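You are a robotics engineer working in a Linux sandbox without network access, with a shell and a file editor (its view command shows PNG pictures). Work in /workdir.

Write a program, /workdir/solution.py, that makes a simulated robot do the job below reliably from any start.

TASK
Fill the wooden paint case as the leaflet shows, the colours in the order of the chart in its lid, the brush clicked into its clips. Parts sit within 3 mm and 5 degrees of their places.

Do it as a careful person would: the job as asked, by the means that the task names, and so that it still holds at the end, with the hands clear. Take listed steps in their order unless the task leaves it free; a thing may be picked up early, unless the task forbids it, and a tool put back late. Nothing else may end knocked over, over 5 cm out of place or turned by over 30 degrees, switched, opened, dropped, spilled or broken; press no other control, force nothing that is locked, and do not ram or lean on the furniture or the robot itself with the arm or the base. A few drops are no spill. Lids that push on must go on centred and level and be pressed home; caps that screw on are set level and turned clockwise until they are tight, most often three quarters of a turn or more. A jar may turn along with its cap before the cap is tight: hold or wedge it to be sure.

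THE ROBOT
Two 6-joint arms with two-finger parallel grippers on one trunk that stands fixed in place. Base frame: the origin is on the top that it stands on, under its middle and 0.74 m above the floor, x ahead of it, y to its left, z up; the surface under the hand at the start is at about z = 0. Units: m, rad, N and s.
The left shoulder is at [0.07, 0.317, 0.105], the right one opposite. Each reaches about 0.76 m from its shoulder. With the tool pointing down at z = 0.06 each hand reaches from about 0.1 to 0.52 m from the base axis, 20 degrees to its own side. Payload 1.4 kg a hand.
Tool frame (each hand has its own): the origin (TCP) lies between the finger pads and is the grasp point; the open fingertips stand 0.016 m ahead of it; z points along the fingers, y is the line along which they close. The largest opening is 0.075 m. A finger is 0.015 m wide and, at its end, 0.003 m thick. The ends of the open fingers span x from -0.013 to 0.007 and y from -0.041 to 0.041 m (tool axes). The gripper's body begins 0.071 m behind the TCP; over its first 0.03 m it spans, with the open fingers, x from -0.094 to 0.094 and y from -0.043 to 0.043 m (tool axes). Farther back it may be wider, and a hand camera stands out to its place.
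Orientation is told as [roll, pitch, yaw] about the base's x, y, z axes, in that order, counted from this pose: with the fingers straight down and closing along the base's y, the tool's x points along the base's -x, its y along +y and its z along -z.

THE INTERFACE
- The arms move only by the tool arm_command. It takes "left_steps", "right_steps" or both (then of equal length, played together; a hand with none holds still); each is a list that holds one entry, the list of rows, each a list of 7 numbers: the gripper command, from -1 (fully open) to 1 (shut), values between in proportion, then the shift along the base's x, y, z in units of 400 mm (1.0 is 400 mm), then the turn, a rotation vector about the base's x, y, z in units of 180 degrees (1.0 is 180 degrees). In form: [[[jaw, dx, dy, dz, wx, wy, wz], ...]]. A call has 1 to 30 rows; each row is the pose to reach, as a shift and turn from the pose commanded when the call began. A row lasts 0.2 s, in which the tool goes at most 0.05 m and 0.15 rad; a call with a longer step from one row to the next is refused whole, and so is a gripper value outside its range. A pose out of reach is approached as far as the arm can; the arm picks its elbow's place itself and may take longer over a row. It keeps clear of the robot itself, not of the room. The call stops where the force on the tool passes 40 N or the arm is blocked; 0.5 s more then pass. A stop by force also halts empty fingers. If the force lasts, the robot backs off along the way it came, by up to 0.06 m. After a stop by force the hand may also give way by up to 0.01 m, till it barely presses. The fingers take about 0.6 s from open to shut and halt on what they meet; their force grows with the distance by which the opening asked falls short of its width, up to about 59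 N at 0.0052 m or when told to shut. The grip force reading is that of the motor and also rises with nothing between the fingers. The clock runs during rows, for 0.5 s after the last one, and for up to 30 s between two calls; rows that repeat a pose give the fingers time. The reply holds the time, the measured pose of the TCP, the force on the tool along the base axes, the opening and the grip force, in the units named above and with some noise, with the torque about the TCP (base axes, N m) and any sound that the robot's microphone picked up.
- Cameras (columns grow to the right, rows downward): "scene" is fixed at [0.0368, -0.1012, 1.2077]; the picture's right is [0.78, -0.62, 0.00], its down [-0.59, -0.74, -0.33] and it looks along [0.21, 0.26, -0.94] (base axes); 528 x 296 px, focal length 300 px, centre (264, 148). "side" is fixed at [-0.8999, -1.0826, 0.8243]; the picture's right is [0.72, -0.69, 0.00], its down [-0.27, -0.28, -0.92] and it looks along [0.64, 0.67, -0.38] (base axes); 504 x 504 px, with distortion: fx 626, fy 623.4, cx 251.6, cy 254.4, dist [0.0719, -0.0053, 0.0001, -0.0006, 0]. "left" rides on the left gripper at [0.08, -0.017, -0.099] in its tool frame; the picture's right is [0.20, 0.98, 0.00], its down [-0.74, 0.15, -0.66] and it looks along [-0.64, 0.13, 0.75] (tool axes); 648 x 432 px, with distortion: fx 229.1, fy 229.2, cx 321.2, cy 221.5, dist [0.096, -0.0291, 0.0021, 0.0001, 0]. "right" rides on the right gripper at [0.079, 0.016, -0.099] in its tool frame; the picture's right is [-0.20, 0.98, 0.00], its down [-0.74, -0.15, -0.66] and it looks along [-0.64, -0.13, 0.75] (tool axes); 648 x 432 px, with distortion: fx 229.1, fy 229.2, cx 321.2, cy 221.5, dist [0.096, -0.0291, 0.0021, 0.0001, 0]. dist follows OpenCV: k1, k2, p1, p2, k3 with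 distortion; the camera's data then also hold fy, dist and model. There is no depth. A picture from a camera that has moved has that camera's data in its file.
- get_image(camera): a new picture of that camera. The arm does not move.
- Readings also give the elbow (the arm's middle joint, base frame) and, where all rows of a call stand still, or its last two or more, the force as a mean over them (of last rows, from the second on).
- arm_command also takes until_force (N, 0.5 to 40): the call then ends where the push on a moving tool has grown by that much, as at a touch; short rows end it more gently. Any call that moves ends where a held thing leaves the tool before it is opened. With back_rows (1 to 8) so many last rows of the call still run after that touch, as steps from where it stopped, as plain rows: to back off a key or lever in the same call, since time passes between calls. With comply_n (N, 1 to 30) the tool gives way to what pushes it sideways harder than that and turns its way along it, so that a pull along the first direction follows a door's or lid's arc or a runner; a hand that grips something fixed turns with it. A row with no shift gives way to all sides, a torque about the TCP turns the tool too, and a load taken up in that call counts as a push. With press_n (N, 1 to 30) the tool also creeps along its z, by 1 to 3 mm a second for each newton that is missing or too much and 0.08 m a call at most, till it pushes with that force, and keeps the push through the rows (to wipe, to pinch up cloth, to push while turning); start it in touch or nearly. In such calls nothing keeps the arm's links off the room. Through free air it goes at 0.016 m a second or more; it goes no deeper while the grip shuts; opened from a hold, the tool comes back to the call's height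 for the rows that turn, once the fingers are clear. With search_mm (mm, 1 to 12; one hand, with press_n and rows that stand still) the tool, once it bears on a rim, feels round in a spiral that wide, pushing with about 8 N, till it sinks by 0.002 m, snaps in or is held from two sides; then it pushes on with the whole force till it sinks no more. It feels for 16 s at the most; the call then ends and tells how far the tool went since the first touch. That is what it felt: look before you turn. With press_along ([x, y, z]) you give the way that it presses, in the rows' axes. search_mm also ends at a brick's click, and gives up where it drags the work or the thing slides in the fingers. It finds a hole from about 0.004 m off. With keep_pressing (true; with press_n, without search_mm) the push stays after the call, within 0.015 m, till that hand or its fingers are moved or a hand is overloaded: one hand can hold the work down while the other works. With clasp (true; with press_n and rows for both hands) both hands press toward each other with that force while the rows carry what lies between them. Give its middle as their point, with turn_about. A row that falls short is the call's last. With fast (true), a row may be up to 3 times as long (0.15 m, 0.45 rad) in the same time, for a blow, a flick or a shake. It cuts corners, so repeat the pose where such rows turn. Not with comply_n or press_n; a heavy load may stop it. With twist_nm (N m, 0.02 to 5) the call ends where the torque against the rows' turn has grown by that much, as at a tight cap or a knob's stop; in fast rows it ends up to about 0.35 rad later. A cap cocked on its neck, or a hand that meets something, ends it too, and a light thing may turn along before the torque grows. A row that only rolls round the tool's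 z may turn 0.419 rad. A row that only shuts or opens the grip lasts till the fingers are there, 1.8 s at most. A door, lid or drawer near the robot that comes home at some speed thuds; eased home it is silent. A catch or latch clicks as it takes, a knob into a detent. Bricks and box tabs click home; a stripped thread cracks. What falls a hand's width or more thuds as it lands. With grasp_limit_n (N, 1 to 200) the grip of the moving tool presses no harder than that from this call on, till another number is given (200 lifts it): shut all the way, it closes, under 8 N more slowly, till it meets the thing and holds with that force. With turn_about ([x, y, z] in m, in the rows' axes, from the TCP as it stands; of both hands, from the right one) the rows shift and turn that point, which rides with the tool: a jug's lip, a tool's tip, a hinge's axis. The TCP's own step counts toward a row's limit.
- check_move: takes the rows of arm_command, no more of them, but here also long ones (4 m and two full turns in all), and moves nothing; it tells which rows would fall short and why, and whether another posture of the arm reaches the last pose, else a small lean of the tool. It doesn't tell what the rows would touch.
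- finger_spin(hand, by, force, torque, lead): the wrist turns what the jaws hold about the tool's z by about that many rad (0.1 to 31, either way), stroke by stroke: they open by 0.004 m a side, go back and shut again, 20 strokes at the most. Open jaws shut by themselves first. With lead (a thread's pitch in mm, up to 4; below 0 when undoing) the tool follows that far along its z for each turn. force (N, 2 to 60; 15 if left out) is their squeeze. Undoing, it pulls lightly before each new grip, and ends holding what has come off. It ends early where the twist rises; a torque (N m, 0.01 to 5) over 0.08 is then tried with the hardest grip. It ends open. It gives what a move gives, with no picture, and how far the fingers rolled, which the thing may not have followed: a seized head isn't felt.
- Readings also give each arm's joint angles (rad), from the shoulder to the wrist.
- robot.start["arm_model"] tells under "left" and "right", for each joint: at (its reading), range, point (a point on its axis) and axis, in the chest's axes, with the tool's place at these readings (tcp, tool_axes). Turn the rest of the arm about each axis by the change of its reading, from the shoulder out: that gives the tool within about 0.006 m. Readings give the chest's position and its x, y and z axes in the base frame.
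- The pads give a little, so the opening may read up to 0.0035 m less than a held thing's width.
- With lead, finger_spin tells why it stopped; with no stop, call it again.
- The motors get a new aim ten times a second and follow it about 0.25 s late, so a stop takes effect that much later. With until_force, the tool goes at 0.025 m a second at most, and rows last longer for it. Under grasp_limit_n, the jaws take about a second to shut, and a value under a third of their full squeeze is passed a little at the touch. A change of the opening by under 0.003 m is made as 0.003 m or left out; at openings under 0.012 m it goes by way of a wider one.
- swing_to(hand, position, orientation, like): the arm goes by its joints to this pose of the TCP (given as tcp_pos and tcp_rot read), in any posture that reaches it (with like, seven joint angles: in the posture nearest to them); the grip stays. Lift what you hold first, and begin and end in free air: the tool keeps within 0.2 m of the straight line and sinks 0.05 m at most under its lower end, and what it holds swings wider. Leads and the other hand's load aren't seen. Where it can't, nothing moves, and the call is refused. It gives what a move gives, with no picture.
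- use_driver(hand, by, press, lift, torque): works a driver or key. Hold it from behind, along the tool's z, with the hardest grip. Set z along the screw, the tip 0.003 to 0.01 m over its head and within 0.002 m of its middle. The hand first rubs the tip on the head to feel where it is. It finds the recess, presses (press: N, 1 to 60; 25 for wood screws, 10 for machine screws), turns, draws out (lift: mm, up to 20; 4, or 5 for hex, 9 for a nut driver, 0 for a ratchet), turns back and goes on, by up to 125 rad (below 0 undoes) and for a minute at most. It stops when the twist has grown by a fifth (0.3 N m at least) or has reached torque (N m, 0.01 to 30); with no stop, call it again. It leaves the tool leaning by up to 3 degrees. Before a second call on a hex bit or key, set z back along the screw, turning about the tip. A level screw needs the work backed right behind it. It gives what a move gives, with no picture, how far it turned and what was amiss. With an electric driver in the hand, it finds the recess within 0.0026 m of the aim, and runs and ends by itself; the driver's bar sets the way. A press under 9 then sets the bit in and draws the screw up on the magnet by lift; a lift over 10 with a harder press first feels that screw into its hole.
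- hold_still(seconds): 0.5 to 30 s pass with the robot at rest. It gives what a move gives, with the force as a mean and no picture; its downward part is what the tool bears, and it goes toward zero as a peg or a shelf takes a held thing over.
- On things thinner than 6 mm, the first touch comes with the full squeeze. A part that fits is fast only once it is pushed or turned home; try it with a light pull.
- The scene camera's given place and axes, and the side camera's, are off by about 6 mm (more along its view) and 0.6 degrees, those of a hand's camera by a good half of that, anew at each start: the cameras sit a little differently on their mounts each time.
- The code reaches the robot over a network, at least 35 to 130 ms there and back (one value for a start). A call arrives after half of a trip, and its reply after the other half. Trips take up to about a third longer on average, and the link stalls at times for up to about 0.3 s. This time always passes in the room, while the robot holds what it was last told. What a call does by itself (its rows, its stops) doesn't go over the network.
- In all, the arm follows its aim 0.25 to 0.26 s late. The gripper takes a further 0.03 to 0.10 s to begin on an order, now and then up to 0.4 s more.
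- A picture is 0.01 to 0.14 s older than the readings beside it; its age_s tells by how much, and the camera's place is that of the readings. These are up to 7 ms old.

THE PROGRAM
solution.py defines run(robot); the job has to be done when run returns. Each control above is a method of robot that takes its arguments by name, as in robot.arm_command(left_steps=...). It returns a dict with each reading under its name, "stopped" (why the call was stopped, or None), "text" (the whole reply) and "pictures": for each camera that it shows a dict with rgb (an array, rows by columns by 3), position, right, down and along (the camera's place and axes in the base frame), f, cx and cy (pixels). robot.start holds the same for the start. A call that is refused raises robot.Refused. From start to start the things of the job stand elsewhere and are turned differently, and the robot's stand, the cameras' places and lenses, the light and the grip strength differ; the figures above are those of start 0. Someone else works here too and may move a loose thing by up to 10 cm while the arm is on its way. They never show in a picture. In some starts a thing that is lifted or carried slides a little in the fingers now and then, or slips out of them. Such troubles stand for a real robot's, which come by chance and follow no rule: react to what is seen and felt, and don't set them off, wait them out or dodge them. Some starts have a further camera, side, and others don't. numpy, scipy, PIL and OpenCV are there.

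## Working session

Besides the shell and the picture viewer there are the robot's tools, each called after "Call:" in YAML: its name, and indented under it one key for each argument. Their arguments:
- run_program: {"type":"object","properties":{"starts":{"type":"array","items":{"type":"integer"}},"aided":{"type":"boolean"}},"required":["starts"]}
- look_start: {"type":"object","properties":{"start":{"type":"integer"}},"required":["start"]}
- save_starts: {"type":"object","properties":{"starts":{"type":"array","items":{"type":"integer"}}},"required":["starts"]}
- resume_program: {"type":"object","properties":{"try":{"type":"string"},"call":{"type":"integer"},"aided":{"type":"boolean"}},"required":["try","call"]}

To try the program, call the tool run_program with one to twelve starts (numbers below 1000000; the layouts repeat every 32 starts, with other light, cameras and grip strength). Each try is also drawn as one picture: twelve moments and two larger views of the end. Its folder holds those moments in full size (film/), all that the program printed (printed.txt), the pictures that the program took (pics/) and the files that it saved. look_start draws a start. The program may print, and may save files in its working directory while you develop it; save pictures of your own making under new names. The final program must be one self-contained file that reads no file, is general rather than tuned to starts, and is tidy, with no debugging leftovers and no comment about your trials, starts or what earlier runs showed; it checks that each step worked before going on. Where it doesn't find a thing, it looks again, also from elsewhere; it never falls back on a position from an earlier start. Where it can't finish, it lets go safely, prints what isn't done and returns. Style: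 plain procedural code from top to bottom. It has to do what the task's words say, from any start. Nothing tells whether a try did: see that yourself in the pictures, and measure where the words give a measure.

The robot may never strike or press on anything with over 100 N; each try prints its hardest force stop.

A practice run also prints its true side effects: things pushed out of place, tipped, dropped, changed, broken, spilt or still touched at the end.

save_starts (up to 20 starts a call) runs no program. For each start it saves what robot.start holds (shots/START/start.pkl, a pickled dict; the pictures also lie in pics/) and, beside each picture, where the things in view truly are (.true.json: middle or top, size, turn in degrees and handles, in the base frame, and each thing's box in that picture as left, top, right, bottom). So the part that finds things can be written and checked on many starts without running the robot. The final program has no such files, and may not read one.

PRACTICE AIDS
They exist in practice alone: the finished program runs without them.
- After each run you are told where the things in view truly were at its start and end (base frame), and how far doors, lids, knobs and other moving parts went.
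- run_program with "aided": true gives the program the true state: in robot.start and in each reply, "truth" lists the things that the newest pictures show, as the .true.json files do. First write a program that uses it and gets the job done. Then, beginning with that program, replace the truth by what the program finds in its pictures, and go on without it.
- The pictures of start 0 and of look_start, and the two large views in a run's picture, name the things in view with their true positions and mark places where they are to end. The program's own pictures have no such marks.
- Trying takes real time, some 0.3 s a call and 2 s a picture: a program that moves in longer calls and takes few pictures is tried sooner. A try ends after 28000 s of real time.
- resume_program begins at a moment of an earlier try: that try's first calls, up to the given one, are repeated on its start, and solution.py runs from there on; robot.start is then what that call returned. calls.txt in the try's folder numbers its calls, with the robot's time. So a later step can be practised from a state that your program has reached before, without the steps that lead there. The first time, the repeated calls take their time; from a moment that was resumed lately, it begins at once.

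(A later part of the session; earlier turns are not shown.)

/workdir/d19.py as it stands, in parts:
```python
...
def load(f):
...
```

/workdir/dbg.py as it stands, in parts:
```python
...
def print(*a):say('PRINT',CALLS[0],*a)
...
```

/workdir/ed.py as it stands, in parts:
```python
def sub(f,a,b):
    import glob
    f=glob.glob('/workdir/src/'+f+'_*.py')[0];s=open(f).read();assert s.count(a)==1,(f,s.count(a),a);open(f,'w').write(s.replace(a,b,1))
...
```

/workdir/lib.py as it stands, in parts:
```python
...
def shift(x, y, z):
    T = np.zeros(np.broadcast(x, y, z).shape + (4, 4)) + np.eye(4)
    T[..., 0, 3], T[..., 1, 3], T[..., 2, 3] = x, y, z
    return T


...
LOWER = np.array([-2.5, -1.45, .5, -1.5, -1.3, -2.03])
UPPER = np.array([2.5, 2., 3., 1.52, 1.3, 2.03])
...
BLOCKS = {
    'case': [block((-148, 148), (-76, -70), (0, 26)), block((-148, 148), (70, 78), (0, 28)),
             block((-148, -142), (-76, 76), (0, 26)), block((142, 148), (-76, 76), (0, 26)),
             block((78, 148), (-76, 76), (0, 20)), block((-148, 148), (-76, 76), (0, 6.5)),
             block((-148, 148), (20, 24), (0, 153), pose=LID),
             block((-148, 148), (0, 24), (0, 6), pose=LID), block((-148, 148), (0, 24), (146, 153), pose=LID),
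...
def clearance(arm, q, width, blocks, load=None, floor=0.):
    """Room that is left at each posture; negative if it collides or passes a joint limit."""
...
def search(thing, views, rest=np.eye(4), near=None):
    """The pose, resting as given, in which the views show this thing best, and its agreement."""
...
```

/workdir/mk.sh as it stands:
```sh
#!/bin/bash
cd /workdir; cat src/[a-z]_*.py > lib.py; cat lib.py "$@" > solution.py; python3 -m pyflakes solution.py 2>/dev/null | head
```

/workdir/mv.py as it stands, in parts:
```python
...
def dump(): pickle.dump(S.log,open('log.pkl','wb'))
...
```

```bash
cd /workdir; cat src/j_handle.py src/z_run.py
```

```text
# ---------------------------------------------------------------- handling the parts

def tool_now(arm):
    return true_tool(arm, arm.q)


def steer(arm, tools, pushes=None, pace=.012):
    """Move through true tool poses, allowing for sag and friction; at each, push with the given force."""
    aims, q, drag = [arm.aim], arm.q, arm.drag
    for tool, push in zip(tools, np.zeros((len(tools), 3)) if pushes is None else pushes):
        goal = readings_for(arm, tool)
        q, drag = goal, np.clip(drag + 4 * (goal - q), -FRICTION, FRICTION)
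        aims.append(np.clip(goal + arm.sag + drag + give(goal, push), LOWER - .01, UPPER + .01))
    return play(arm, [q for a, b in zip(aims, aims[1:]) for q in eased(arm, a, b, pace)] + aims[-1:])


def reach(arm, tool, tolerance=1.2 * MM):
    """Bring the tool to a pose in free air."""
    for _ in range(5):
        steer(arm, [tool])
        note_sag(arm, .6)
        if norm((tool - tool_now(arm))[:3, 3] * [1, 1, .7]) < tolerance:
            break


def relax(arm):
    """Stop pushing."""
    steer(arm, [tool_now(arm)], [[0, 0, -.3]])


def set_jaws(arm, opening, **options):
    play(arm, [arm.aim] * 3, opening, **options)


def locate(view, thing, spread=spread_of(2, 1.5, .5, 2)):
    """Bring a thing's pose up to date; tells whether the picture bears it out."""
    fit = thing.pose is not None and measure(view, thing, thing.pose, spread)
    if fit and fit.support > SUPPORT[thing.kind]:
        set_pose(thing, fit.place)
        return True
    return False


# How far a part may be from where it was gripped, in the tool's axes: as it is, and after it has slid.
IN_GRIP = np.diag(np.r_[np.array([1.2, .4, 1.2]) * MM, np.array([.6, 2, .6]) * DEG])
SLID = np.diag(np.r_[np.array([4, .6, 4]) * MM, np.array([1.5, 10, 1.5]) * DEG])


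def look_at_load(arm):
    """Take a picture and measure how the part sits in the fingers."""
    thing, view = arm.held, look(arm)
    if arm.width < .003:
        raise Trouble(f'the {thing.name} has slipped out')
    tool = view.pose @ inv(true_mount(arm))
    tight, loose = (measure(view, thing, tool @ thing.gripped, adjoint(inv(thing.gripped)) @ s) for s in (IN_GRIP, SLID))
    if tight and loose.support > max(SUPPORT[thing.kind], tight.support + .12):
        thing.in_hand = thing.gripped = true_mount(arm) @ loose.pose
    elif tight and tight.support > SUPPORT[thing.kind]:
        thing.in_hand = true_mount(arm) @ tight.pose
    thing.pose = tool @ thing.in_hand
    return view


def take_hold(thing, pick):
    """Go to the part, making sure of its place on the way, and shut the fingers on it."""
    arm = pick.arm

    def tool(distance):
        return along(pick.way, distance) @ level(thing.pose, thing.pose[2, 3]) @ pick.hold

    travel(arm, readings_for(arm, tool(HOVER)), pick.width + PICK_GAP)
    planned, view = thing.pose, look(arm)
    learn_from(view)
    if not locate(view, thing, spread_of(3, 2, .5, 4)):
        lose(thing)
        identify([view])
        raise Trouble(f'the {thing.name} is not where it was')
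    if norm(twist(inv(planned) @ thing.pose) * [1, 1, 0, 0, 0, .05 * (thing.kind != 'dipper')]) > .012:
        raise Trouble(f'the {thing.name} has been moved')
    reach(arm, tool(.016), 2 * MM)
    if not locate(look(arm), thing):
        raise Trouble(f'the {thing.name} is out of sight')
    reach(arm, tool(0))
    set_jaws(arm, 0, grasp_limit_n=SQUEEZE[thing.kind])
    if not .5 * pick.width - .001 < arm.width < pick.width + .004:
        raise Trouble(f'the {thing.name} is not between the fingers')


def pick_up(thing, pick):
    arm = pick.arm
    take_hold(thing, pick)
    error = twist(inv(tool_now(arm)) @ level(thing.pose, thing.pose[2, 3]) @ pick.hold)
    thing.in_hand = thing.gripped = motion(error * [1, 0, 1, 0, 1, 0]) @ inv(pick.hold)
    arm.held, thing.held, thing.body = thing, True, None
    steer(arm, [along(pick.way, HOVER) @ tool_now(arm)], pace=.02)
    look_at_load(arm)


def held_costs(arm, paths):
    grip = np.array([(inv(arm.held.in_hand), arm.width + .001, 0)], GRIP)
    return put_costs(arm, paths, grip, obstacles(arm, [arm.held.name]), SLACK)[:, 0]


def let_go(arm, thing):
    """Open as far as there is room, and draw back."""
    relax(arm)
    tool, widths = tool_now(arm), arm.width + np.array([.0045, .007, .01, .014])
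    room = clearance(arm, np.tile(np.clip(arm.q, LOWER, UPPER), (len(widths), 1)), widths, obstacles(arm, [thing.name]))
    set_jaws(arm, widths[max(0, (room > min(.0015, room[0] - 1e-4)).sum() - 1) * (room[0] > .0005)])
    arm.held, thing.held = None, False
    steer(arm, [shift(0, 0, HOVER) @ tool])


def set_down(arm, spots):
    """Stand the part on the table, where it can be gripped anew."""
    thing, (paths, onward) = arm.held, spots
    paths = (paths[:, None] @ TURNS[thing.kind][:, None]).reshape(-1, len(LIFTS), 4, 4)
    cost = held_costs(arm, paths) + np.repeat(onward, len(TURNS[thing.kind]))
    if not np.isfinite(cost).any():
        raise Trouble(f'there is nowhere to set the {thing.name} down')
    path = paths[cost.argmin()]
    travel(arm, readings_for(arm, path[-1] @ inv(thing.in_hand)))
    learn_from(look_at_load(arm))
    reach(arm, path[1] @ inv(thing.in_hand), 2 * MM)
    steer(arm, [path[0] @ inv(thing.in_hand)] * 2, [[0, 0, 0], [0, 0, -1]], .005)
    thing.pose = level(tool_now(arm) @ thing.in_hand, path[0, 2, 3])
    let_go(arm, thing)
    view = look(arm)
    if not locate(view, thing, spread_of(3, 2, .5, 5)):
        lose(thing)
        identify([view])


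def off_seat(thing, pose):
    """How far a part at this pose is from its place: sideways, upward and in tilt."""
    place = SEATS[thing.name]
    T = inv(world.things[place.parent].pose @ place.home) @ pose
    return norm(T[:2, 3]), T[2, 3], np.arcsin(min(1, norm(T[2, :1 if thing.kind == 'brush' else 2])))


def slide_in(arm, tools, lead):
    """Dip the leading end in, slide up to the wall and level out, with a light push and a little shaking."""
    steps = [(DIPPED, 0, 0, 0), (DIPPED, 0, 0, 1.5), (DIPPED, 0, .7, 2), (DIPPED, 0, -.7, 2), (AGAINST, .8, .6, 1.5),
             (AGAINST, 1.2, -.6, 1.5), (AGAINST, 1.2, 0, 2), (HOME, .5, 0, 2), (HOME, 0, .8, 2.5), (HOME, -.8, 0, 2.5),
             (HOME, 0, -.8, 2.5), (HOME, .4, 0, 2.5), (HOME, 0, 0, 1.2)]
    steer(arm, [tools[step[0]] for step in steps], apply(spin(2, lead), np.array(steps)[:, 1:] * [1, 1, -1]), .006)


def click_in(arm, tools):
    """Lay the brush into the clips and press it, harder and harder, until it is heard to snap in."""
    axis, across = (tools[HOME] @ arm.held.in_hand)[:3, :2].T
    world.heard = ''
    for offset in (0, 1.6 * MM, -1.6 * MM):
        home = along(axis, offset) @ tools[HOME]
        steer(arm, [shift(0, 0, 3 * MM) @ home] + [home] * 4,
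              np.outer([0, 0, .8, -.8, 0], across) - np.outer([0, 1.5, 2, 2, 2], [0, 0, 1]), .006)
        for force in (12, 19, 26, 32):
            if 'snap' not in world.heard:
                steer(arm, [home], [[0, 0, -force]], .008)
        steer(arm, [home], [[0, 0, -1]])
        if 'snap' in world.heard:
            return True
    return False


def find_parent(view, parent):
    """Make sure of the place of what a part goes into; if it is not there, the case has to be looked for."""
    if not locate(view, parent) and not locate(view, parent, spread_of(6, 5, 1, 3)):
        lose(world.things['case'])
        identify([view])
        raise Trouble(f'the {parent.name} is not where it was')


def put_in(arm):
    """Put the part into its seat, and let go only when it is seen to be in; False if this grip doesn't get it there."""
    thing = arm.held
    place = SEATS[thing.name]
    parent, tried = world.things[place.parent], np.zeros(len(place.paths))
    for _ in range(4):
        cost = held_costs(arm, seat_paths(thing)) + 2 * tried
        if not np.isfinite(cost).any():
            return False
        k = cost.argmin()
        tried += place.leads == place.leads[k]
        travel(arm, readings_for(arm, seat_paths(thing)[k, ABOVE] @ inv(thing.in_hand)))
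        view = look_at_load(arm)
        learn_from(view)
        find_parent(view, parent)
        if np.isinf(held_costs(arm, seat_paths(thing)[k, None])[0]):
            continue
        for _ in range(4):
            reach(arm, seat_paths(thing)[k, READY] @ inv(thing.in_hand), .9 * MM)
            locate(look_at_load(arm), parent, spread_of(1, 1, .3, .5))
            if norm((seat_paths(thing)[k, READY] - thing.pose)[:2, 3]) < 1.2 * MM:
                break
        tools = seat_paths(thing)[k] @ inv(thing.in_hand)
        if thing.kind == 'brush':
            seated = click_in(arm, tools)
        else:
            slide_in(arm, tools, heading(parent.pose) + place.leads[k])
            locate(look_at_load(arm), parent, spread_of(1.5, 1.5, .4, .6))
            sideways, upward, _ = off_seat(thing, thing.pose)
            seated = sideways < 3 * MM and upward < .5 * place.depth
        if seated:
            let_go(arm, thing)
            thing.pose, thing.done = parent.pose @ place.home, True
            check_seat(look(arm), thing)
            return True
        relax(arm)
        steer(arm, [shift(0, 0, .03) @ tool_now(arm)])
    return False


def check_seat(view, thing):
    """Tell from a picture whether a part sits in its place; if the picture leaves that open, nothing changes."""
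    place = SEATS[thing.name]
    parent = world.things[place.parent]
    if thing.kind == 'brush' or not locate(view, parent):
        return
    home = parent.pose @ place.home
    tight, loose = (measure(view, thing, home, s) for s in (spread_of(.7, .7, 1, 1), spread_of(3, 3, 7, 5)))
    if tight and tight.share > .4:
        fit = loose if loose.support > max(.75, tight.support + .08) else tight
        sideways, upward, tilt = off_seat(thing, fit.place)
        if fit.support > .68:
            thing.done = sideways < 2.5 * MM and upward < 2 * MM and tilt < 5 * DEG
            thing.pose = home if thing.done else fit.place
        elif fit.support < .7 * SUPPORT[thing.kind]:
            lose(thing)


def put_aside(thing):
    pick = thing.kind in GRIPS and plan_pick(thing, direct=False)
    if not pick:
        raise Trouble(f'the {thing.name} cannot be gripped')
    pick_up(thing, pick)
    set_down(pick.arm, pick.spots)


def in_the_way(goal):
    """The things that the case would run into on its way to this pose."""
    case = world.things['case']
    blocks = [b for share in (.3, .6, 1) for b in placed('case', along((goal - case.pose)[:3, 3], share) @ case.pose)]

    def gap(thing, blocks):
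        return distances(np.pad(apply(thing.pose, surface_points(thing.kind)), ((0, 0), (0, 1))), blocks)

    return [thing for thing in world.things.values() if thing.pose is not None and thing is not case and not thing.done
            and gap(thing, blocks) < min(.006, gap(thing, placed('case', case.pose)) - .001)]


def hardship(thing):
    """How hard it is to get at the part and at its seat. A part that is not found is taken to be under the lid."""
    case = world.things['case']
    if thing.pose is None:
        return 60 + 500 * world.case_shift @ case.pose[:3, 1]
    pick = best_pick(thing, GRIPS[thing.kind], lambda arm, useful: 0)
    rough = not pick and thing.kind in SMALL and best_pick(thing, rough_grips(thing.kind), lambda arm, useful: 5)
    seat_cost = min((seat_costs(arm, thing) + GRIPS[thing.kind]['cost']).min() for arm in world.arms)
    return ((pick or rough).cost if pick or rough else 60) + min(seat_cost, 30)


def case_astray():
    return norm(world.case_shift) > CASE_PLAY + .005


def better_case_pose(thing):
    """Where the case should stand to make this part easier; None if moving it would not help."""
    case = world.things['case']
    now, best, least = case.pose, None, hardship(thing) - 3 + 25 * case_astray()
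    for distance, way in grid([CASE_PLAY, 2 * CASE_PLAY], heading(now) + np.arange(0, 360, 30) * DEG):
        goal = shift(*distance * np.array([np.cos(way), np.sin(way), 0]) - world.case_shift) @ now
        blocking = in_the_way(goal)
        corners = apply(goal, surface_points('case'))
        on_table = (corners[:, :2] @ WALL_NORMALS < world.table_reach).all()
        if on_table and distances(np.pad(corners, ((0, 0), (0, 1))), BLOCKS['stand']) > .01 and all(
                other.kind in GRIPS and other is not thing for other in blocking):
            set_pose(case, goal)
            cost = hardship(thing) + len(blocking) + 25 * (distance > CASE_PLAY)
            set_pose(case, now)
            if cost < least:
                best, least = goal, cost
    return best


def slide_case(goal):
    """Clear the way, and slide the case over the table by a clip of the insert."""
    case, insert = world.things['case'], world.things['insert']
    for thing in in_the_way(goal):
        put_aside(thing)
    pick = best_pick(insert, GRIPS['insert'], lambda arm, useful: 0)
    if not pick or in_the_way(goal):
        raise Trouble('the case cannot be moved')
    arm, push = pick.arm, np.array([0, 0, -1.])
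    take_hold(insert, pick)
    start, way, case.body = tool_now(arm), (goal - case.pose)[:3, 3] * [1, 1, 0], None
    for share in np.minimum(1, np.arange(1, 36) * .006 / norm(way)):
        steer(arm, [along(way, share) @ start], [push], .006)
        miss = share * way - (tool_now(arm) - start)[:3, 3]
        push[:2] = np.clip(push[:2] + 120 * miss[:2], -12, 12)
        if share == 1 and norm(miss[:2]) < .003:
            break
    before = case.pose
    set_pose(case, level(tool_now(arm) @ inv(start) @ case.pose))
    world.case_shift = world.case_shift + (case.pose - before)[:3, 3] * [1, 1, 0]
    let_go(arm, insert)
    find_parent(look(arm), insert)


def lay_out():
    """The things of the job, in the leaflet's order."""
    names = ['case', 'leaflet', 'rest', 'insert', *CHART, 'first dipper', 'second dipper', 'eraser', 'brush']
    world.things = {name: Bag(name=name, kind='pan' if name in CHART else name.split()[-1], pose=None,
                              last=None, body=None, held=False, done=False)
                    for name in names}
    world.views, world.sightings, world.surveyed, world.case_shift = [], [], False, np.zeros(3)


def first_glance(robot):
    """The table reaches at least as far as the hands start out, and as far as the scene camera shows it."""
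    hands = np.array([robot.start[name + '_tcp_pos'][:2] for name in ('left', 'right')])
    world.table_reach = (hands @ WALL_NORMALS).max(0) + .1
    extend_table(as_view(robot.start['pictures']['scene']))


def seek(thing):
    """Look for a thing that is lost: round its last place first, and then all over the table."""
    case = world.things['case']
    views, weights = [], within_reach(world.arms)
    if thing.last is not None:
        weights = .03 * weights + around(thing.last)
    elif case.pose is not None:
        weights = .1 * weights + sum(around(case.pose @ shift(x, .14, 0), .08) for x in (-.1, 0, .1))
    for _ in range(8):
        if thing.pose is None:
            look_further(world.arms, views, weights)
            identify(views)
        if thing.pose is None and views and thing.name in SEATS and thing.last is not None and thing.last[2, 3] > .005:
            check_seat(views[-1], thing)


def recover():
    """After a trouble: find out what the hands still hold, put that down safely, and get the fingers clear."""
    for arm in world.arms:
        if arm.astray:
            arm.astray = False
            swing(arm, np.clip(arm.q, LOWER, UPPER))
        if arm.parked:
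            continue
        thing = arm.held
        if thing and arm.width < .003:
            thing.pose, thing.held, arm.held = tool_now(arm) @ thing.in_hand, False, None
            lose(thing)
        if not arm.held:
            set_jaws(arm, max(arm.opening, arm.width + .006))
        tool = tool_now(arm)
        for up in (shift(0, 0, HOVER) @ tool, tool @ shift(0, 0, -HOVER)):
            q = readings_for(arm, up)
            if tool[2, 3] < .06 and room_for(arm)(q[None]) > room_for(arm)(np.clip(arm.q, LOWER, UPPER)[None]):
                steer(arm, [up])
                break


def attempt(step, *arguments):
    """Do a step; if it goes wrong, say so and get ready to go on."""
    for action in (lambda: step(*arguments), recover, recover):
        try:
            action()
            return
        except (Trouble, world.robot.Refused) as trouble:
            print(trouble)


def carry_on(thing):
    """Bring a part one stage nearer to its seat."""
    case = world.things['case']
    if case.pose is None:
        seek(case)
    if case.pose is None:
        raise Trouble('the case cannot be found')
    for arm in world.arms:
        if arm.held and not (arm.held is thing and put_in(arm)):
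            set_down(arm, free_spots(arm.held))
    if thing.pose is None:
        seek(thing)
    if thing.done:
        return
    pick = None if thing.pose is None else plan_pick(thing)
    if (not pick or pick.cost > 16 or case_astray()) and world.things['insert'].done:
        goal = better_case_pose(thing)
        if goal is not None:
            slide_case(goal)
            return
    if not pick:
        raise Trouble(f"the {thing.name} cannot be {'found' if thing.pose is None else 'gripped'}")
    pick_up(thing, pick)
    if pick.spots or not put_in(pick.arm):
        set_down(pick.arm, pick.spots or free_spots(thing))


def inspect():
    """Look at the case from above and check every part that has been put in."""
    views = []
    for _ in range(3):
        look_further(world.arms, views, around(world.things['case'].pose))
    for thing in contents()[1:]:
        quality = sight_quality(np.array([view.pose for view in views]), thing.pose[None, :3, 3] + [0, 0, .016], tall_blocks())
        check_seat(views[quality.argmax()], thing)


def stand_clear(arm):
    if arm.held:
        set_down(arm, free_spots(arm.held))
    park(arm)


def run(robot):
    lay_out()
    first_glance(robot)
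    wake_up(robot)
    survey()
    for _ in range(3):
        for name in SEATS:
            thing = world.things[name]
            for _ in range(6):
                if not thing.done and (name == 'insert' or world.things['insert'].done):
                    attempt(carry_on, thing)
        if world.things['insert'].done and world.things['case'].pose is not None:
            attempt(inspect)
        if len(contents()) == len(SEATS):
            break
    for arm in world.arms:
        attempt(stand_clear, arm)
    left = [name for name in SEATS if not world.things[name].done]
    print('not done: ' + ', '.join(left) if left else 'The case is filled.')
```

```bash
cd /workdir; cat dbg.py q0.py ed.py t7.py; python3 - <<'E'
import pickle,re,collections
P=pickle.load(open('runs/017_start1/probe.pkl','rb'))
print(len(P))
for p in P[:6]: print(p[0], p[2][:500]); print()
c=collections.Counter(re.sub(r'[-\d.]+','N',p[2])[:200] for p in P)
for k,v in c.most_common(12): print(v,k)
E
```

```text
import pickle,time
np.set_printoptions(precision=1,suppress=True,linewidth=170,legacy='1.25')
TRUE={};CALLS=[0];LOG=[];FITS=[];TAG=[''];JL=[];SEEN=set()
def say(*a):LOG.append(' '.join(str(x) for x in a))
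class Spy:
    def __init__(s,r):s.r=r;s.start=r.start;s.Refused=r.Refused;s.keep(r.start);s.clock=0
    def keep(s,rep):
        for t in rep.get('truth') or []:TRUE[t['name']]=t
    def __getattr__(s,n):
        def f(**k):
            rep=getattr(s.r,n)(**k);CALLS[0]+=1;s.keep(rep);s.clock=rep.get('clock',s.clock)
            odd=[l for l in rep.get('text','').split('\n') if n!='get_image' and not l.startswith(('left_','right_','clock','chest','left joints allow','right joints allow')) and l.strip()]+[k for k in rep if k not in SEEN and not SEEN.add(k) and CALLS[0]>3 and k!='taken' and 'mean' not in k]
            if rep.get('stopped') or odd:say('   !!',CALLS[0],rep.get('stopped'),str(odd)[:300]);SEEN.add(str(odd))
            return rep
        return f
def tname(t):return {'case':'wooden paint case','insert':'white pan insert'}.get(t.name,t.name+' paint pan')
def tpose(t):
    x=TRUE.get(tname(t));return None if x is None else flat(*x['centre'][:2],x['yaw']*DEG,x['centre'][2]-{'case':.013,'insert':.0155,'pan':.008}[t.kind])
def mmdeg(T):return twist(T)*np.r_[[1e3]*3,[1/DEG]*3]
def slim(v):
    w=Bag(**{k:x for k,x in vars(v).items() if k not in('pans',)});w.rgb=v.rgb.astype(np.uint8);return w
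def save(tag):
    d=dict(vars(world));d['robot']=None;R=[(v,v.rgb) for v in world.views]
    for v,r in R:v.rgb=r.astype(np.uint8)
    pickle.dump((d,TRUE),open(tag+'.pkl','wb'))
    for v,r in R:v.rgb=r
def report():
    P=[(t,tpose(t)) for t in world.things.values() if t.pose is not None and tpose(t) is not None]
    if len(P)>3:
        A=np.array([T[:2,3] for t,T in P]);B=np.array([t.pose[:2,3] for t,T in P]);ok=norm(A-B)<.04
        a,b=(A-A[ok].mean(0))@[1,1j],(B-B[ok].mean(0))@[1,1j];ang=np.angle((b*a.conj())[ok].sum());e=np.abs(a*np.exp(1j*ang)-b)*1e3
        say('  err median',np.median(e).round(1),'bad',[(t.name,x.round(1)) for (t,T),x in zip(P,e) if x>2.5])
    say('  views',len(world.views),'missing',[t.name for t in world.things.values() if t.pose is None],'clock',world.robot.clock,'calls',CALLS[0],'cpu',round(time.process_time()))
def wrap(name):
    def deco(g):
        f=globals()[name];globals()[name]=lambda *a,**k:g(f,*a,**k)
    return deco
@wrap('measure')
def _(f,view,thing,pose,spread):
    r=f(view,thing,pose,spread)
    if TAG[0]:
        if not FITS or FITS[-1][0] is not view:FITS.append((view,TAG[0],CALLS[0],[]))
        FITS[-1][3].append((thing.name,thing.kind,inv(view.pose)@pose,r and r.pose,r and r.support,r and r.share));thing.dbg=r and (round(r.support,2),round(r.share,2))
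    return r
@wrap('play')
def _(f,arm,*a,**k):
    r=f(arm,*a,**k);JL.append((CALLS[0],arm.name,arm.aim,arm.q,arm.force,np.array(r[arm.name+'_ft_torque']),arm.width));return r
def rel(t):
    H=world.things[SEATS[t.name].parent].pose@SEATS[t.name].home
    return min((mmdeg(inv(H)@t.pose@S) for S in TURNS[t.kind]),key=lambda x:norm(x[3:]))
def f1(x):return '['+' '.join('%.1f'%v for v in x)+']'
@wrap('look_at_load')
def _(f,arm):
    t=arm.held;old=t.gripped;v=f(arm);F=FITS[-1][3]
    say('   c%d load'%CALLS[0],[x[4] and round(x[4],2) for x in F[:2]],'SLID'*(old is not t.gripped),f1(mmdeg(t.in_hand@inv(old))),'w%.1f'%(arm.width*1e3),'F',f1(arm.force));return v
@wrap('locate')
def _(f,view,thing,*a):
    old=thing.pose;r=f(view,thing,*a);h=view.arm.held
    say('   c%d loc'%CALLS[0],thing.name,getattr(thing,'dbg',0),f1(mmdeg(inv(old)@thing.pose)) if r else 'FAILED','rel '+f1(rel(h)) if h else '');return r
@wrap('lose')
def _(f,t):say('   LOST',t.name,getattr(t,'dbg',0));f(t)
@wrap('plan_pick')
def _(f,t,*a,**k):
    TAG[0]=t.name;t0=time.process_time();p=f(t,*a,**k)
    say(t.name,'call',CALLS[0],p and (p.arm.name,round(p.cost,1),'w',round(p.width*1e3),'lean',round(np.arccos(-p.hold[2,2])/DEG),'via spot' if p.spots else ''),'%.1fs'%(time.process_time()-t0));return p
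@wrap('off_seat')
def _(f,t,pose):
    r=f(t,pose)
    if t.held:say('   c%d IN'%CALLS[0],t.name,f1([r[0]*1e3,r[1]*1e3,r[2]/DEG]),'ok' if r[0]<.003 and r[1]<.5*SEATS[t.name].depth else 'MISSED')
    return r
@wrap('click_in')
def _(f,arm,tools):r=f(arm,tools);say('   c%d CLICK'%CALLS[0],r);return r
@wrap('put_in')
def _(f,arm):
    r=f(arm)
    if not r:say('   NO WAY IN')
    return r
@wrap('seek')
def _(f,t):say('   SEEK',t.name,CALLS[0]);TAG[0]='seek';f(t);say('   found',t.pose is not None)
@wrap('slide_case')
def _(f,goal):
    c=world.things['case'];say('SLIDE',CALLS[0],f1(mmdeg(inv(c.pose)@goal)),[t.name for t in in_the_way(goal)]);f(goal);say('   slid',f1(mmdeg(inv(goal)@c.pose)))
@wrap('better_case_pose')
def _(f,t):t0=time.process_time();r=f(t);say('   better case pose',r is not None,'%.1fs'%(time.process_time()-t0));return r
@wrap('check_seat')
def _(f,view,t):
    f(view,t);par=world.things[SEATS[t.name].parent];F=[x for x in FITS[-1][3] if x[0]==t.name and x[3] is not None][-2:]
    say('   c%d seat'%CALLS[0],t.name,t.done,*['%.2f/%.2f %s'%(x[4],x[5],f1(mmdeg(inv(x[2])@x[3])[:5])) for x in F],
        'TRUE '+f1(mmdeg(inv(tpose(par)@SEATS[t.name].home)@tpose(t))[:3]) if tpose(t) is not None and tpose(par) is not None else '')
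@wrap('survey')
def _(f):f();report();save('survey')
def print(*a):say('PRINT',CALLS[0],*a)
@wrap('run')
def _(f,robot):
    try:f(Spy(robot));report()
    except Exception:
        import traceback;say('CRASH',traceback.format_exc());raise
    finally:finish();save('end')
def finish():
    out=[]
    for v,tag,c,F in FITS:
        w=slim(v);w.hand=v.arm.name;w.arm=None;w.rgb=cv2.imencode('.jpg',w.rgb,[1,97,cv2.IMWRITE_JPEG_SAMPLING_FACTOR,cv2.IMWRITE_JPEG_SAMPLING_FACTOR_444])[1];w.mask=cv2.imencode('.png',w.mask)[1];w.labels=None;out.append((w,tag,c,F))
    pickle.dump(out,open('fits.pkl','wb'));pickle.dump(JL,open('joints.pkl','wb'));open('log.txt','w').write('\n'.join(LOG)+'\n')
def resume(robot,f):
    d,T=pickle.load(open(f,'rb'));vars(world).update(d);TRUE.update(T);world.robot=Spy(robot)
    for v in world.views:v.rgb=np.float32(v.rgb)
    world.heard='';world.case_shift=getattr(world,'case_shift',np.zeros(3));note(robot.start)
from p0 import *
exec(open('dbg.py').read().split('def wrap')[0]);say=print
def replay(s):
    lay_out();st,log,r=pickle.load(open(f'runs/007_start{s}/log.pkl','rb'));setup(st);first_glance(Bag(start=st))
    for h,p,way,aim,q,tr in log:
        a=world.arms[h=='right'];a.way=way;world.views.append(as_view(p,a))
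    TRUE.clear()
    for f in glob.glob(f'shots/{s}/pics/*.true.json'):
        for t in json.load(open(f))['things']:TRUE[t['name']]=t
    calibrate_on_colours()
    for v in world.views:extend_table(v)
    identify(world.views);world.robot=Bag(clock=0);calibrate_on_things()
def crop(v,pose,kind,half=40,k=3,txt='',more=()):
    c=project(v,pose[None,:3,3]+[0,0,.01])[0];c=np.int32(np.clip(c,half,np.array([648,432])-half))
    im=u8(cv2.resize(np.float32(v.rgb[c[1]-half:c[1]+half,c[0]-half:c[0]+half]),None,fx=k,fy=k,interpolation=cv2.INTER_CUBIC))
    for P,kd,col in [(pose,kind,(0,255,0))]+[(P,kd,(255,0,255)) for P,kd in more]:
      if kd:
        for u in (project(v,apply(P,edges_of(kd,inv(v.pose)@P)[:,:3]))-c+half+.5)*k-.5:
            if np.abs(u).max()<2000:cv2.circle(im,tuple(np.int32(u*16)),10,col,-1,cv2.LINE_AA,4)
    cv2.putText(im,txt,(2,12),0,.42,(0,255,255),1);return im
def best_views(pose,n,but=None):
    q=sight_quality(np.array([v.pose for v in world.views]),pose[None,:3,3]+[0,0,.03],tall_blocks(but))[:,0];return [world.views[k] for k in np.argsort(-q)[:n]]
def restore(f):
    d,T=pickle.load(open(f,'rb'));vars(world).update(d);TRUE.clear();TRUE.update(T);world.robot=Bag(clock=0)
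    for v in world.views:v.rgb=np.float32(v.rgb)
    for t in world.things.values():vars(t).update({k:x for k,x in dict(last=None,body=None,held=False).items() if not hasattr(t,k)})
def fits(run,calls=None):
    F=pickle.load(open(f'runs/{run}/fits.pkl','rb'))
    F=[e for e in F if calls is None or e[2] in calls]
    for v,*_ in F:v.rgb=np.float32(cv2.imdecode(v.rgb,1));v.mask=cv2.imdecode(v.mask,0)
    return F
def draw(e,box=None,k=2,over=True):
    v,tag,c,F=e;x0,y0,x1,y1=box or (0,0,648,300)
    im=u8(cv2.resize(np.float32(v.rgb[y0:y1,x0:x1]),None,fx=k,fy=k,interpolation=cv2.INTER_CUBIC))
    for n,kd,g,P,s,sh in F if over else []:
        if P is not None:
            for u in (pixels(v,apply(P,edges_of(kd,P)[:,:3]))-[x0,y0]+.5)*k-.5:
                if np.abs(u).max()<3000:cv2.circle(im,tuple(np.int32(u*16)),10,(0,255,0) if s>SUPPORT[kd] else (0,0,255),-1,cv2.LINE_AA,4)
    cv2.putText(im,f'{tag} c{c} '+' '.join(f'{n[:3]} {s:.2f}' for n,kd,g,P,s,sh in F if s is not None),(2,12),0,.45,(0,255,255),1);return im
def show(ims,cols):cv2.imwrite('v/a.png',mont(ims,cols))
def misses(view,T,edges,reach=2.):
    offsets,strength,slope=edge_profiles(view,T,edges,reach+.5)
    peaks=(strength[:,1:-1]>=strength[:,:-2])&(strength[:,1:-1]>strength[:,2:])
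    k=(peaks*np.minimum(strength[:,1:-1],40)*np.exp(-(offsets[1:-1]/reach)**2)).argmax(1)
    a,b,c=(strength[np.arange(len(k)),k+j] for j in range(3))
    miss=offsets[k+1]+.25*np.clip((a-c)/np.minimum(a-2*b+c,-1e-6),-1,1);found=peaks[np.arange(len(k)),k]&(b>4)
    return miss,found*np.minimum(b/15,1),slope,b
def tune(items,model,p,sd,rounds=8):
    # items: [view,T_cam,blocks,spread]; model(p,eye)->edges (same rows for all p)
    p=np.array(p,float)
    for r in range(rounds):
        H=np.diag(np.array(sd,float)**-2.);g=np.zeros(len(p));tot=[]
        for it in items:
            v,T,bl,sp=it;eye=inv(T)[:3,3];E=model(p,eye);ok=in_sight(v,apply(v.pose@T,E[:,:3]),bl)
            if ok.sum()<16:continue
            E=E[ok];m,w,S,_=misses(v,T,E,3 if r<2 else 2);w=w/(1+(m/(1.2 if r<3 else .6))**2)**2
            Jp=np.array([((model(p+1e-3*e,eye)[ok,:3]-E[:,:3])*S[:,:3]).sum(1)/1e-3 for e in np.eye(len(p))]).T
            A=np.c_[S,E[:,9]];W=inv(sp);P0=np.zeros((7,7));P0[:6,:6]=W.T@W*.16;P0[6,6]=2
            AA=A.T@(A*w[:,None])+P0;AJ=A.T@(Jp*w[:,None]);Am=A.T@(w*m)
            H+=Jp.T@(Jp*w[:,None])-AJ.T@np.linalg.solve(AA,AJ);g+=Jp.T@(w*m)-AJ.T@np.linalg.solve(AA,Am);it.append((AA,AJ,Am));tot.append(np.median(np.abs(m[w>.05])))
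        d=np.linalg.solve(H,g);p+=d
        for it in items:
            if len(it)>4:AA,AJ,Am=it.pop();it[1]=it[1]@motion(np.linalg.solve(AA,Am-AJ@d)[:6])
    print('p',np.round(p,2).tolist(),'sd',np.round(.3*np.sqrt(np.diag(inv(H))),2).tolist(),'miss',np.round(np.mean(tot),3),len(tot));return p
def sub(f,a,b):
    import glob
    f=glob.glob('/workdir/src/'+f+'_*.py')[0];s=open(f).read();assert s.count(a)==1,(f,s.count(a),a);open(f,'w').write(s.replace(a,b,1))
def cut(f,a,b,new):
    import glob
    f=glob.glob('/workdir/src/'+f+'_*.py')[0];s=open(f).read();i=s.index(a);j=s.index(b,i+1) if b else len(s);open(f,'w').write(s[:i]+new+s[j:])
def run(robot):
    import pickle
    lay_out();first_glance(robot);wake_up(robot);out=[]
    for arm in world.arms:
        q=RANDOM.uniform([-2.4,-1.2,1.2,-.2,-.9,-2],[2.4,1.2,3,1.5,.9,2],(200000,6));T=links(arm.base,q)[-1]
        r=norm((T-arm.base)[:,:2,3]);m=norm(T[:,:2,3])
        ok=(T[:,2,3]>.015)&(T[:,2,3]<.22)&(T[:,2,2]<-.6)&(T[:,0,3]>0)
        A=q[ok&(r<.17)&(r>.05)&(T[:,2,3]<.12)][:260];B=q[ok&(m<.13)][:130];C=q[ok&(r<.14)&(r>.05)&(T[:,2,3]>.12)][:60]
        for g in np.vstack([A,B,C]):
            mid=g.copy();mid[1:4]=[-.1,1.5,1.4]
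            if norm(links(arm.base,g)[-1][:2,3])<.13:mid[0]+=.5*arm.side
            part=np.vstack([np.linspace(arm.aim,mid,7)[1:],np.linspace(mid,g,25)[1:]])
            start,tools=links(arm.base,arm.aim)[-1],links(arm.base,part)[-1]
            rows=np.c_[np.full(30,-1.),(tools-start)[:,:3,3]/.4,twist(tools@inv(start))[:,3:]/np.pi]
            try:rep=robot.check_move(**{arm.name+'_steps':[rows.tolist()]});txt=rep['text']
            except robot.Refused as e:txt='REFUSED '+str(e)
            out.append((arm.name,part,txt))
    pickle.dump(out,open('probe.pkl','wb'))
900
left left hand would fall short: row 28, 29, 30 (row 28: the arm would meet the robot's body; short by 0.01 m and 0.017 rad; no clear posture reaches the last pose from here)

left left hand would fall short: row 29, 30 (row 29: the arm would meet the robot's body; short by 0.014 m and 0.052 rad; no clear posture reaches the last pose from here)

left left hand would fall short: row 29, 30 (row 29: the arm would meet the robot's body; short by 0.015 m and 0.035 rad; no clear posture reaches the last pose from here; it does with the tool turned by [-0.192, 0.436, 0.192] rad about the base axes)

left left hand would fall short: row 5, 6, 7, 8, 9, 10, 11, 12, 13, 14, 15, 16, 17, 18, 19, 20, 21, 22, 23, 24, 25, 26, 27, 28, 29, 30 (row 5: joint 4 at its end (1 is at the shoulder); short by 0.107 m and 4.573 rad; no clear posture reaches the last pose from here)

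left left hand would fall short: row 24, 25, 26, 27, 28, 29, 30 (row 24: the arm would meet the robot's body; short by 0.006 m and 0.017 rad; no clear posture reaches the last pose from here)

left every row is in reach

323 every row is in reach
22 left hand would fall short: row N, N, N, N, N (row N: the arm would meet the robot's body; short by N m and N rad; no clear posture reaches the last pose from here)
22 right hand would fall short: row N (row N: joint N at its end (N is at the shoulder); short by N m and N rad; another posture of the arm reaches the last pose)
18 right hand would fall short: row N, N (row N: the arm would meet the robot's body; short by N m and N rad; no clear posture reaches the last pose from here; it does with the tool turned by [N, N, N] r
18 right hand would fall short: row N (row N: the arm would meet the robot's body; short by N m and N rad; no clear posture reaches the last pose from here; it does with the tool turned by [N, N, N] rad 
18 right hand would fall short: row N, N, N, N, N, N (row N: the arm would meet the robot's body; short by N m and N rad; no clear posture reaches the last pose from here)
17 left hand would fall short: row N, N, N, N, N, N (row N: the arm would meet the robot's body; short by N m and N rad; no clear posture reaches the last pose from here)
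16 left hand would fall short: row N (row N: joint N at its end (N is at the shoulder); short by N m and N rad; another posture of the arm reaches the last pose)
15 left hand would fall short: row N (row N: the arm would meet the robot's body; short by N m and N rad; no clear posture reaches the last pose from here; it does with the tool turned by [N, N, N] rad a
15 right hand would fall short: row N, N, N, N, N, N, N (row N: the arm would meet the robot's body; short by N m and N rad; no clear posture reaches the last pose from here)
14 left hand would fall short: row N, N (row N: the arm would meet the robot's body; short by N m and N rad; no clear posture reaches the last pose from here; it does with the tool turned by [N, N, N] ra
14 left hand would fall short: row N, N, N, N, N, N, N (row N: the arm would meet the robot's body; short by N m and N rad; no clear posture reaches the last pose from here)
```

```bash
cd /workdir; ./mk.sh; cat > r1.py <<'E'
from lib import *
import pickle,re
np.set_printoptions(precision=2,suppress=True,linewidth=170)
P=pickle.load(open('runs/017_start1/probe.pkl','rb'))
good={'left':[],'right':[]};bad={'left':[],'right':[]};lim=[]
for n,part,txt in P:
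    m=re.search(r'\(row (\d+): ([^;]*);',txt)
    if not m:
        if 'every row' in txt: good[n]+=list(part[5:])
        else: print(txt)
        continue
    k=int(m.group(1))-1
    if 'body' in m.group(2):
        good[n]+=list(part[5:k]);bad[n].append(part[k])
    else: lim.append((n,m.group(2)[:20],k,part[k]))
import collections
print(collections.Counter((l[1],l[2]) for l in lim).most_common(20))
for l in lim[:8]:print(l)
pickle.dump((good,bad),open('selfcol.pkl','wb'))
for n,side in(('left',1),('right',-1)):
    arm=Bag(name=n,side=side,base=shift(.06,.3*side,0),cal=np.zeros(30),way=0)
    G,B=np.array(good[n]),np.array(bad[n])
    for nm,Q in(('good',G),('bad',B)):
        Qc=np.clip(Q,LOWER,UPPER);ins=(Q==Qc).all(1)
        c=clearance(arm,Q[ins],.075,BLOCKS['stand'],floor=-1)
        print(n,nm,len(Q),ins.sum(),np.percentile(c*1e3,[0,1,5,25,50,75,95,99,100]))
E
python3 r1.py
```

```text
[(('joint 4 at its end (', 5), 81), (('joint 4 at its end (', 4), 55), (('joint 4 at its end (', 3), 4), (('joint 4 at its end (', 11), 3), (('joint 4 at its end (', 9), 3), (('joint 4 at its end (', 15), 3), (('joint 6 at its end (', 21), 2), (('joint 4 at its end (', 17), 2), (('joint 4 at its end (', 13), 2), (('joint 6 at its end (', 18), 1), (('joint 6 at its end (', 27), 1), (('joint 4 at its end (', 24), 1), (('joint 4 at its end (', 27), 1), (('joint 4 at its end (', 23), 1), (('joint 6 at its end (', 29), 1), (('the arm would meet t', 26), 1), (('joint 4 at its end (', 12), 1), (('joint 4 at its end (', 21), 1), (('joint 4 at its end (', 7), 1), (('joint 4 at its end (', 6), 1)]
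('left', 'joint 4 at its end (', 4, array([-1.44, -0.15,  1.54,  1.41, -0.17,  1.05]))
('left', 'joint 4 at its end (', 5, array([-1.34, -0.1 ,  1.5 ,  1.4 , -0.67,  1.44]))
('left', 'joint 4 at its end (', 5, array([-1.23, -0.1 ,  1.5 ,  1.4 , -0.11,  0.93]))
('left', 'joint 4 at its end (', 4, array([-1.78, -0.15,  1.54,  1.41, -0.35,  0.72]))
('left', 'joint 4 at its end (', 5, array([-1.91, -0.1 ,  1.5 ,  1.4 , -0.48,  0.61]))
('left', 'joint 4 at its end (', 5, array([-1.36, -0.1 ,  1.5 ,  1.4 , -0.46,  1.16]))
('left', 'joint 4 at its end (', 4, array([-1.2 , -0.15,  1.54,  1.41, -0.45,  1.31]))
('left', 'joint 6 at its end (', 18, array([ 2.23, -0.13,  2.  ,  1.44,  0.08, -1.98]))
left good 8039 8039 [-79.24 -60.76 -27.68  14.15  30.    30.    30.    30.    30.  ]
left bad 206 206 [-76.36 -65.8  -52.6   -9.05   2.61   8.35  18.51  29.95  30.  ]
right good 7563 7563 [-71.42 -49.2   -9.9   17.68  30.    30.    30.    30.    30.  ]
right bad 203 203 [-68.   -67.09 -47.23  -6.14   1.22   8.88  20.26  30.    30.  ]
```

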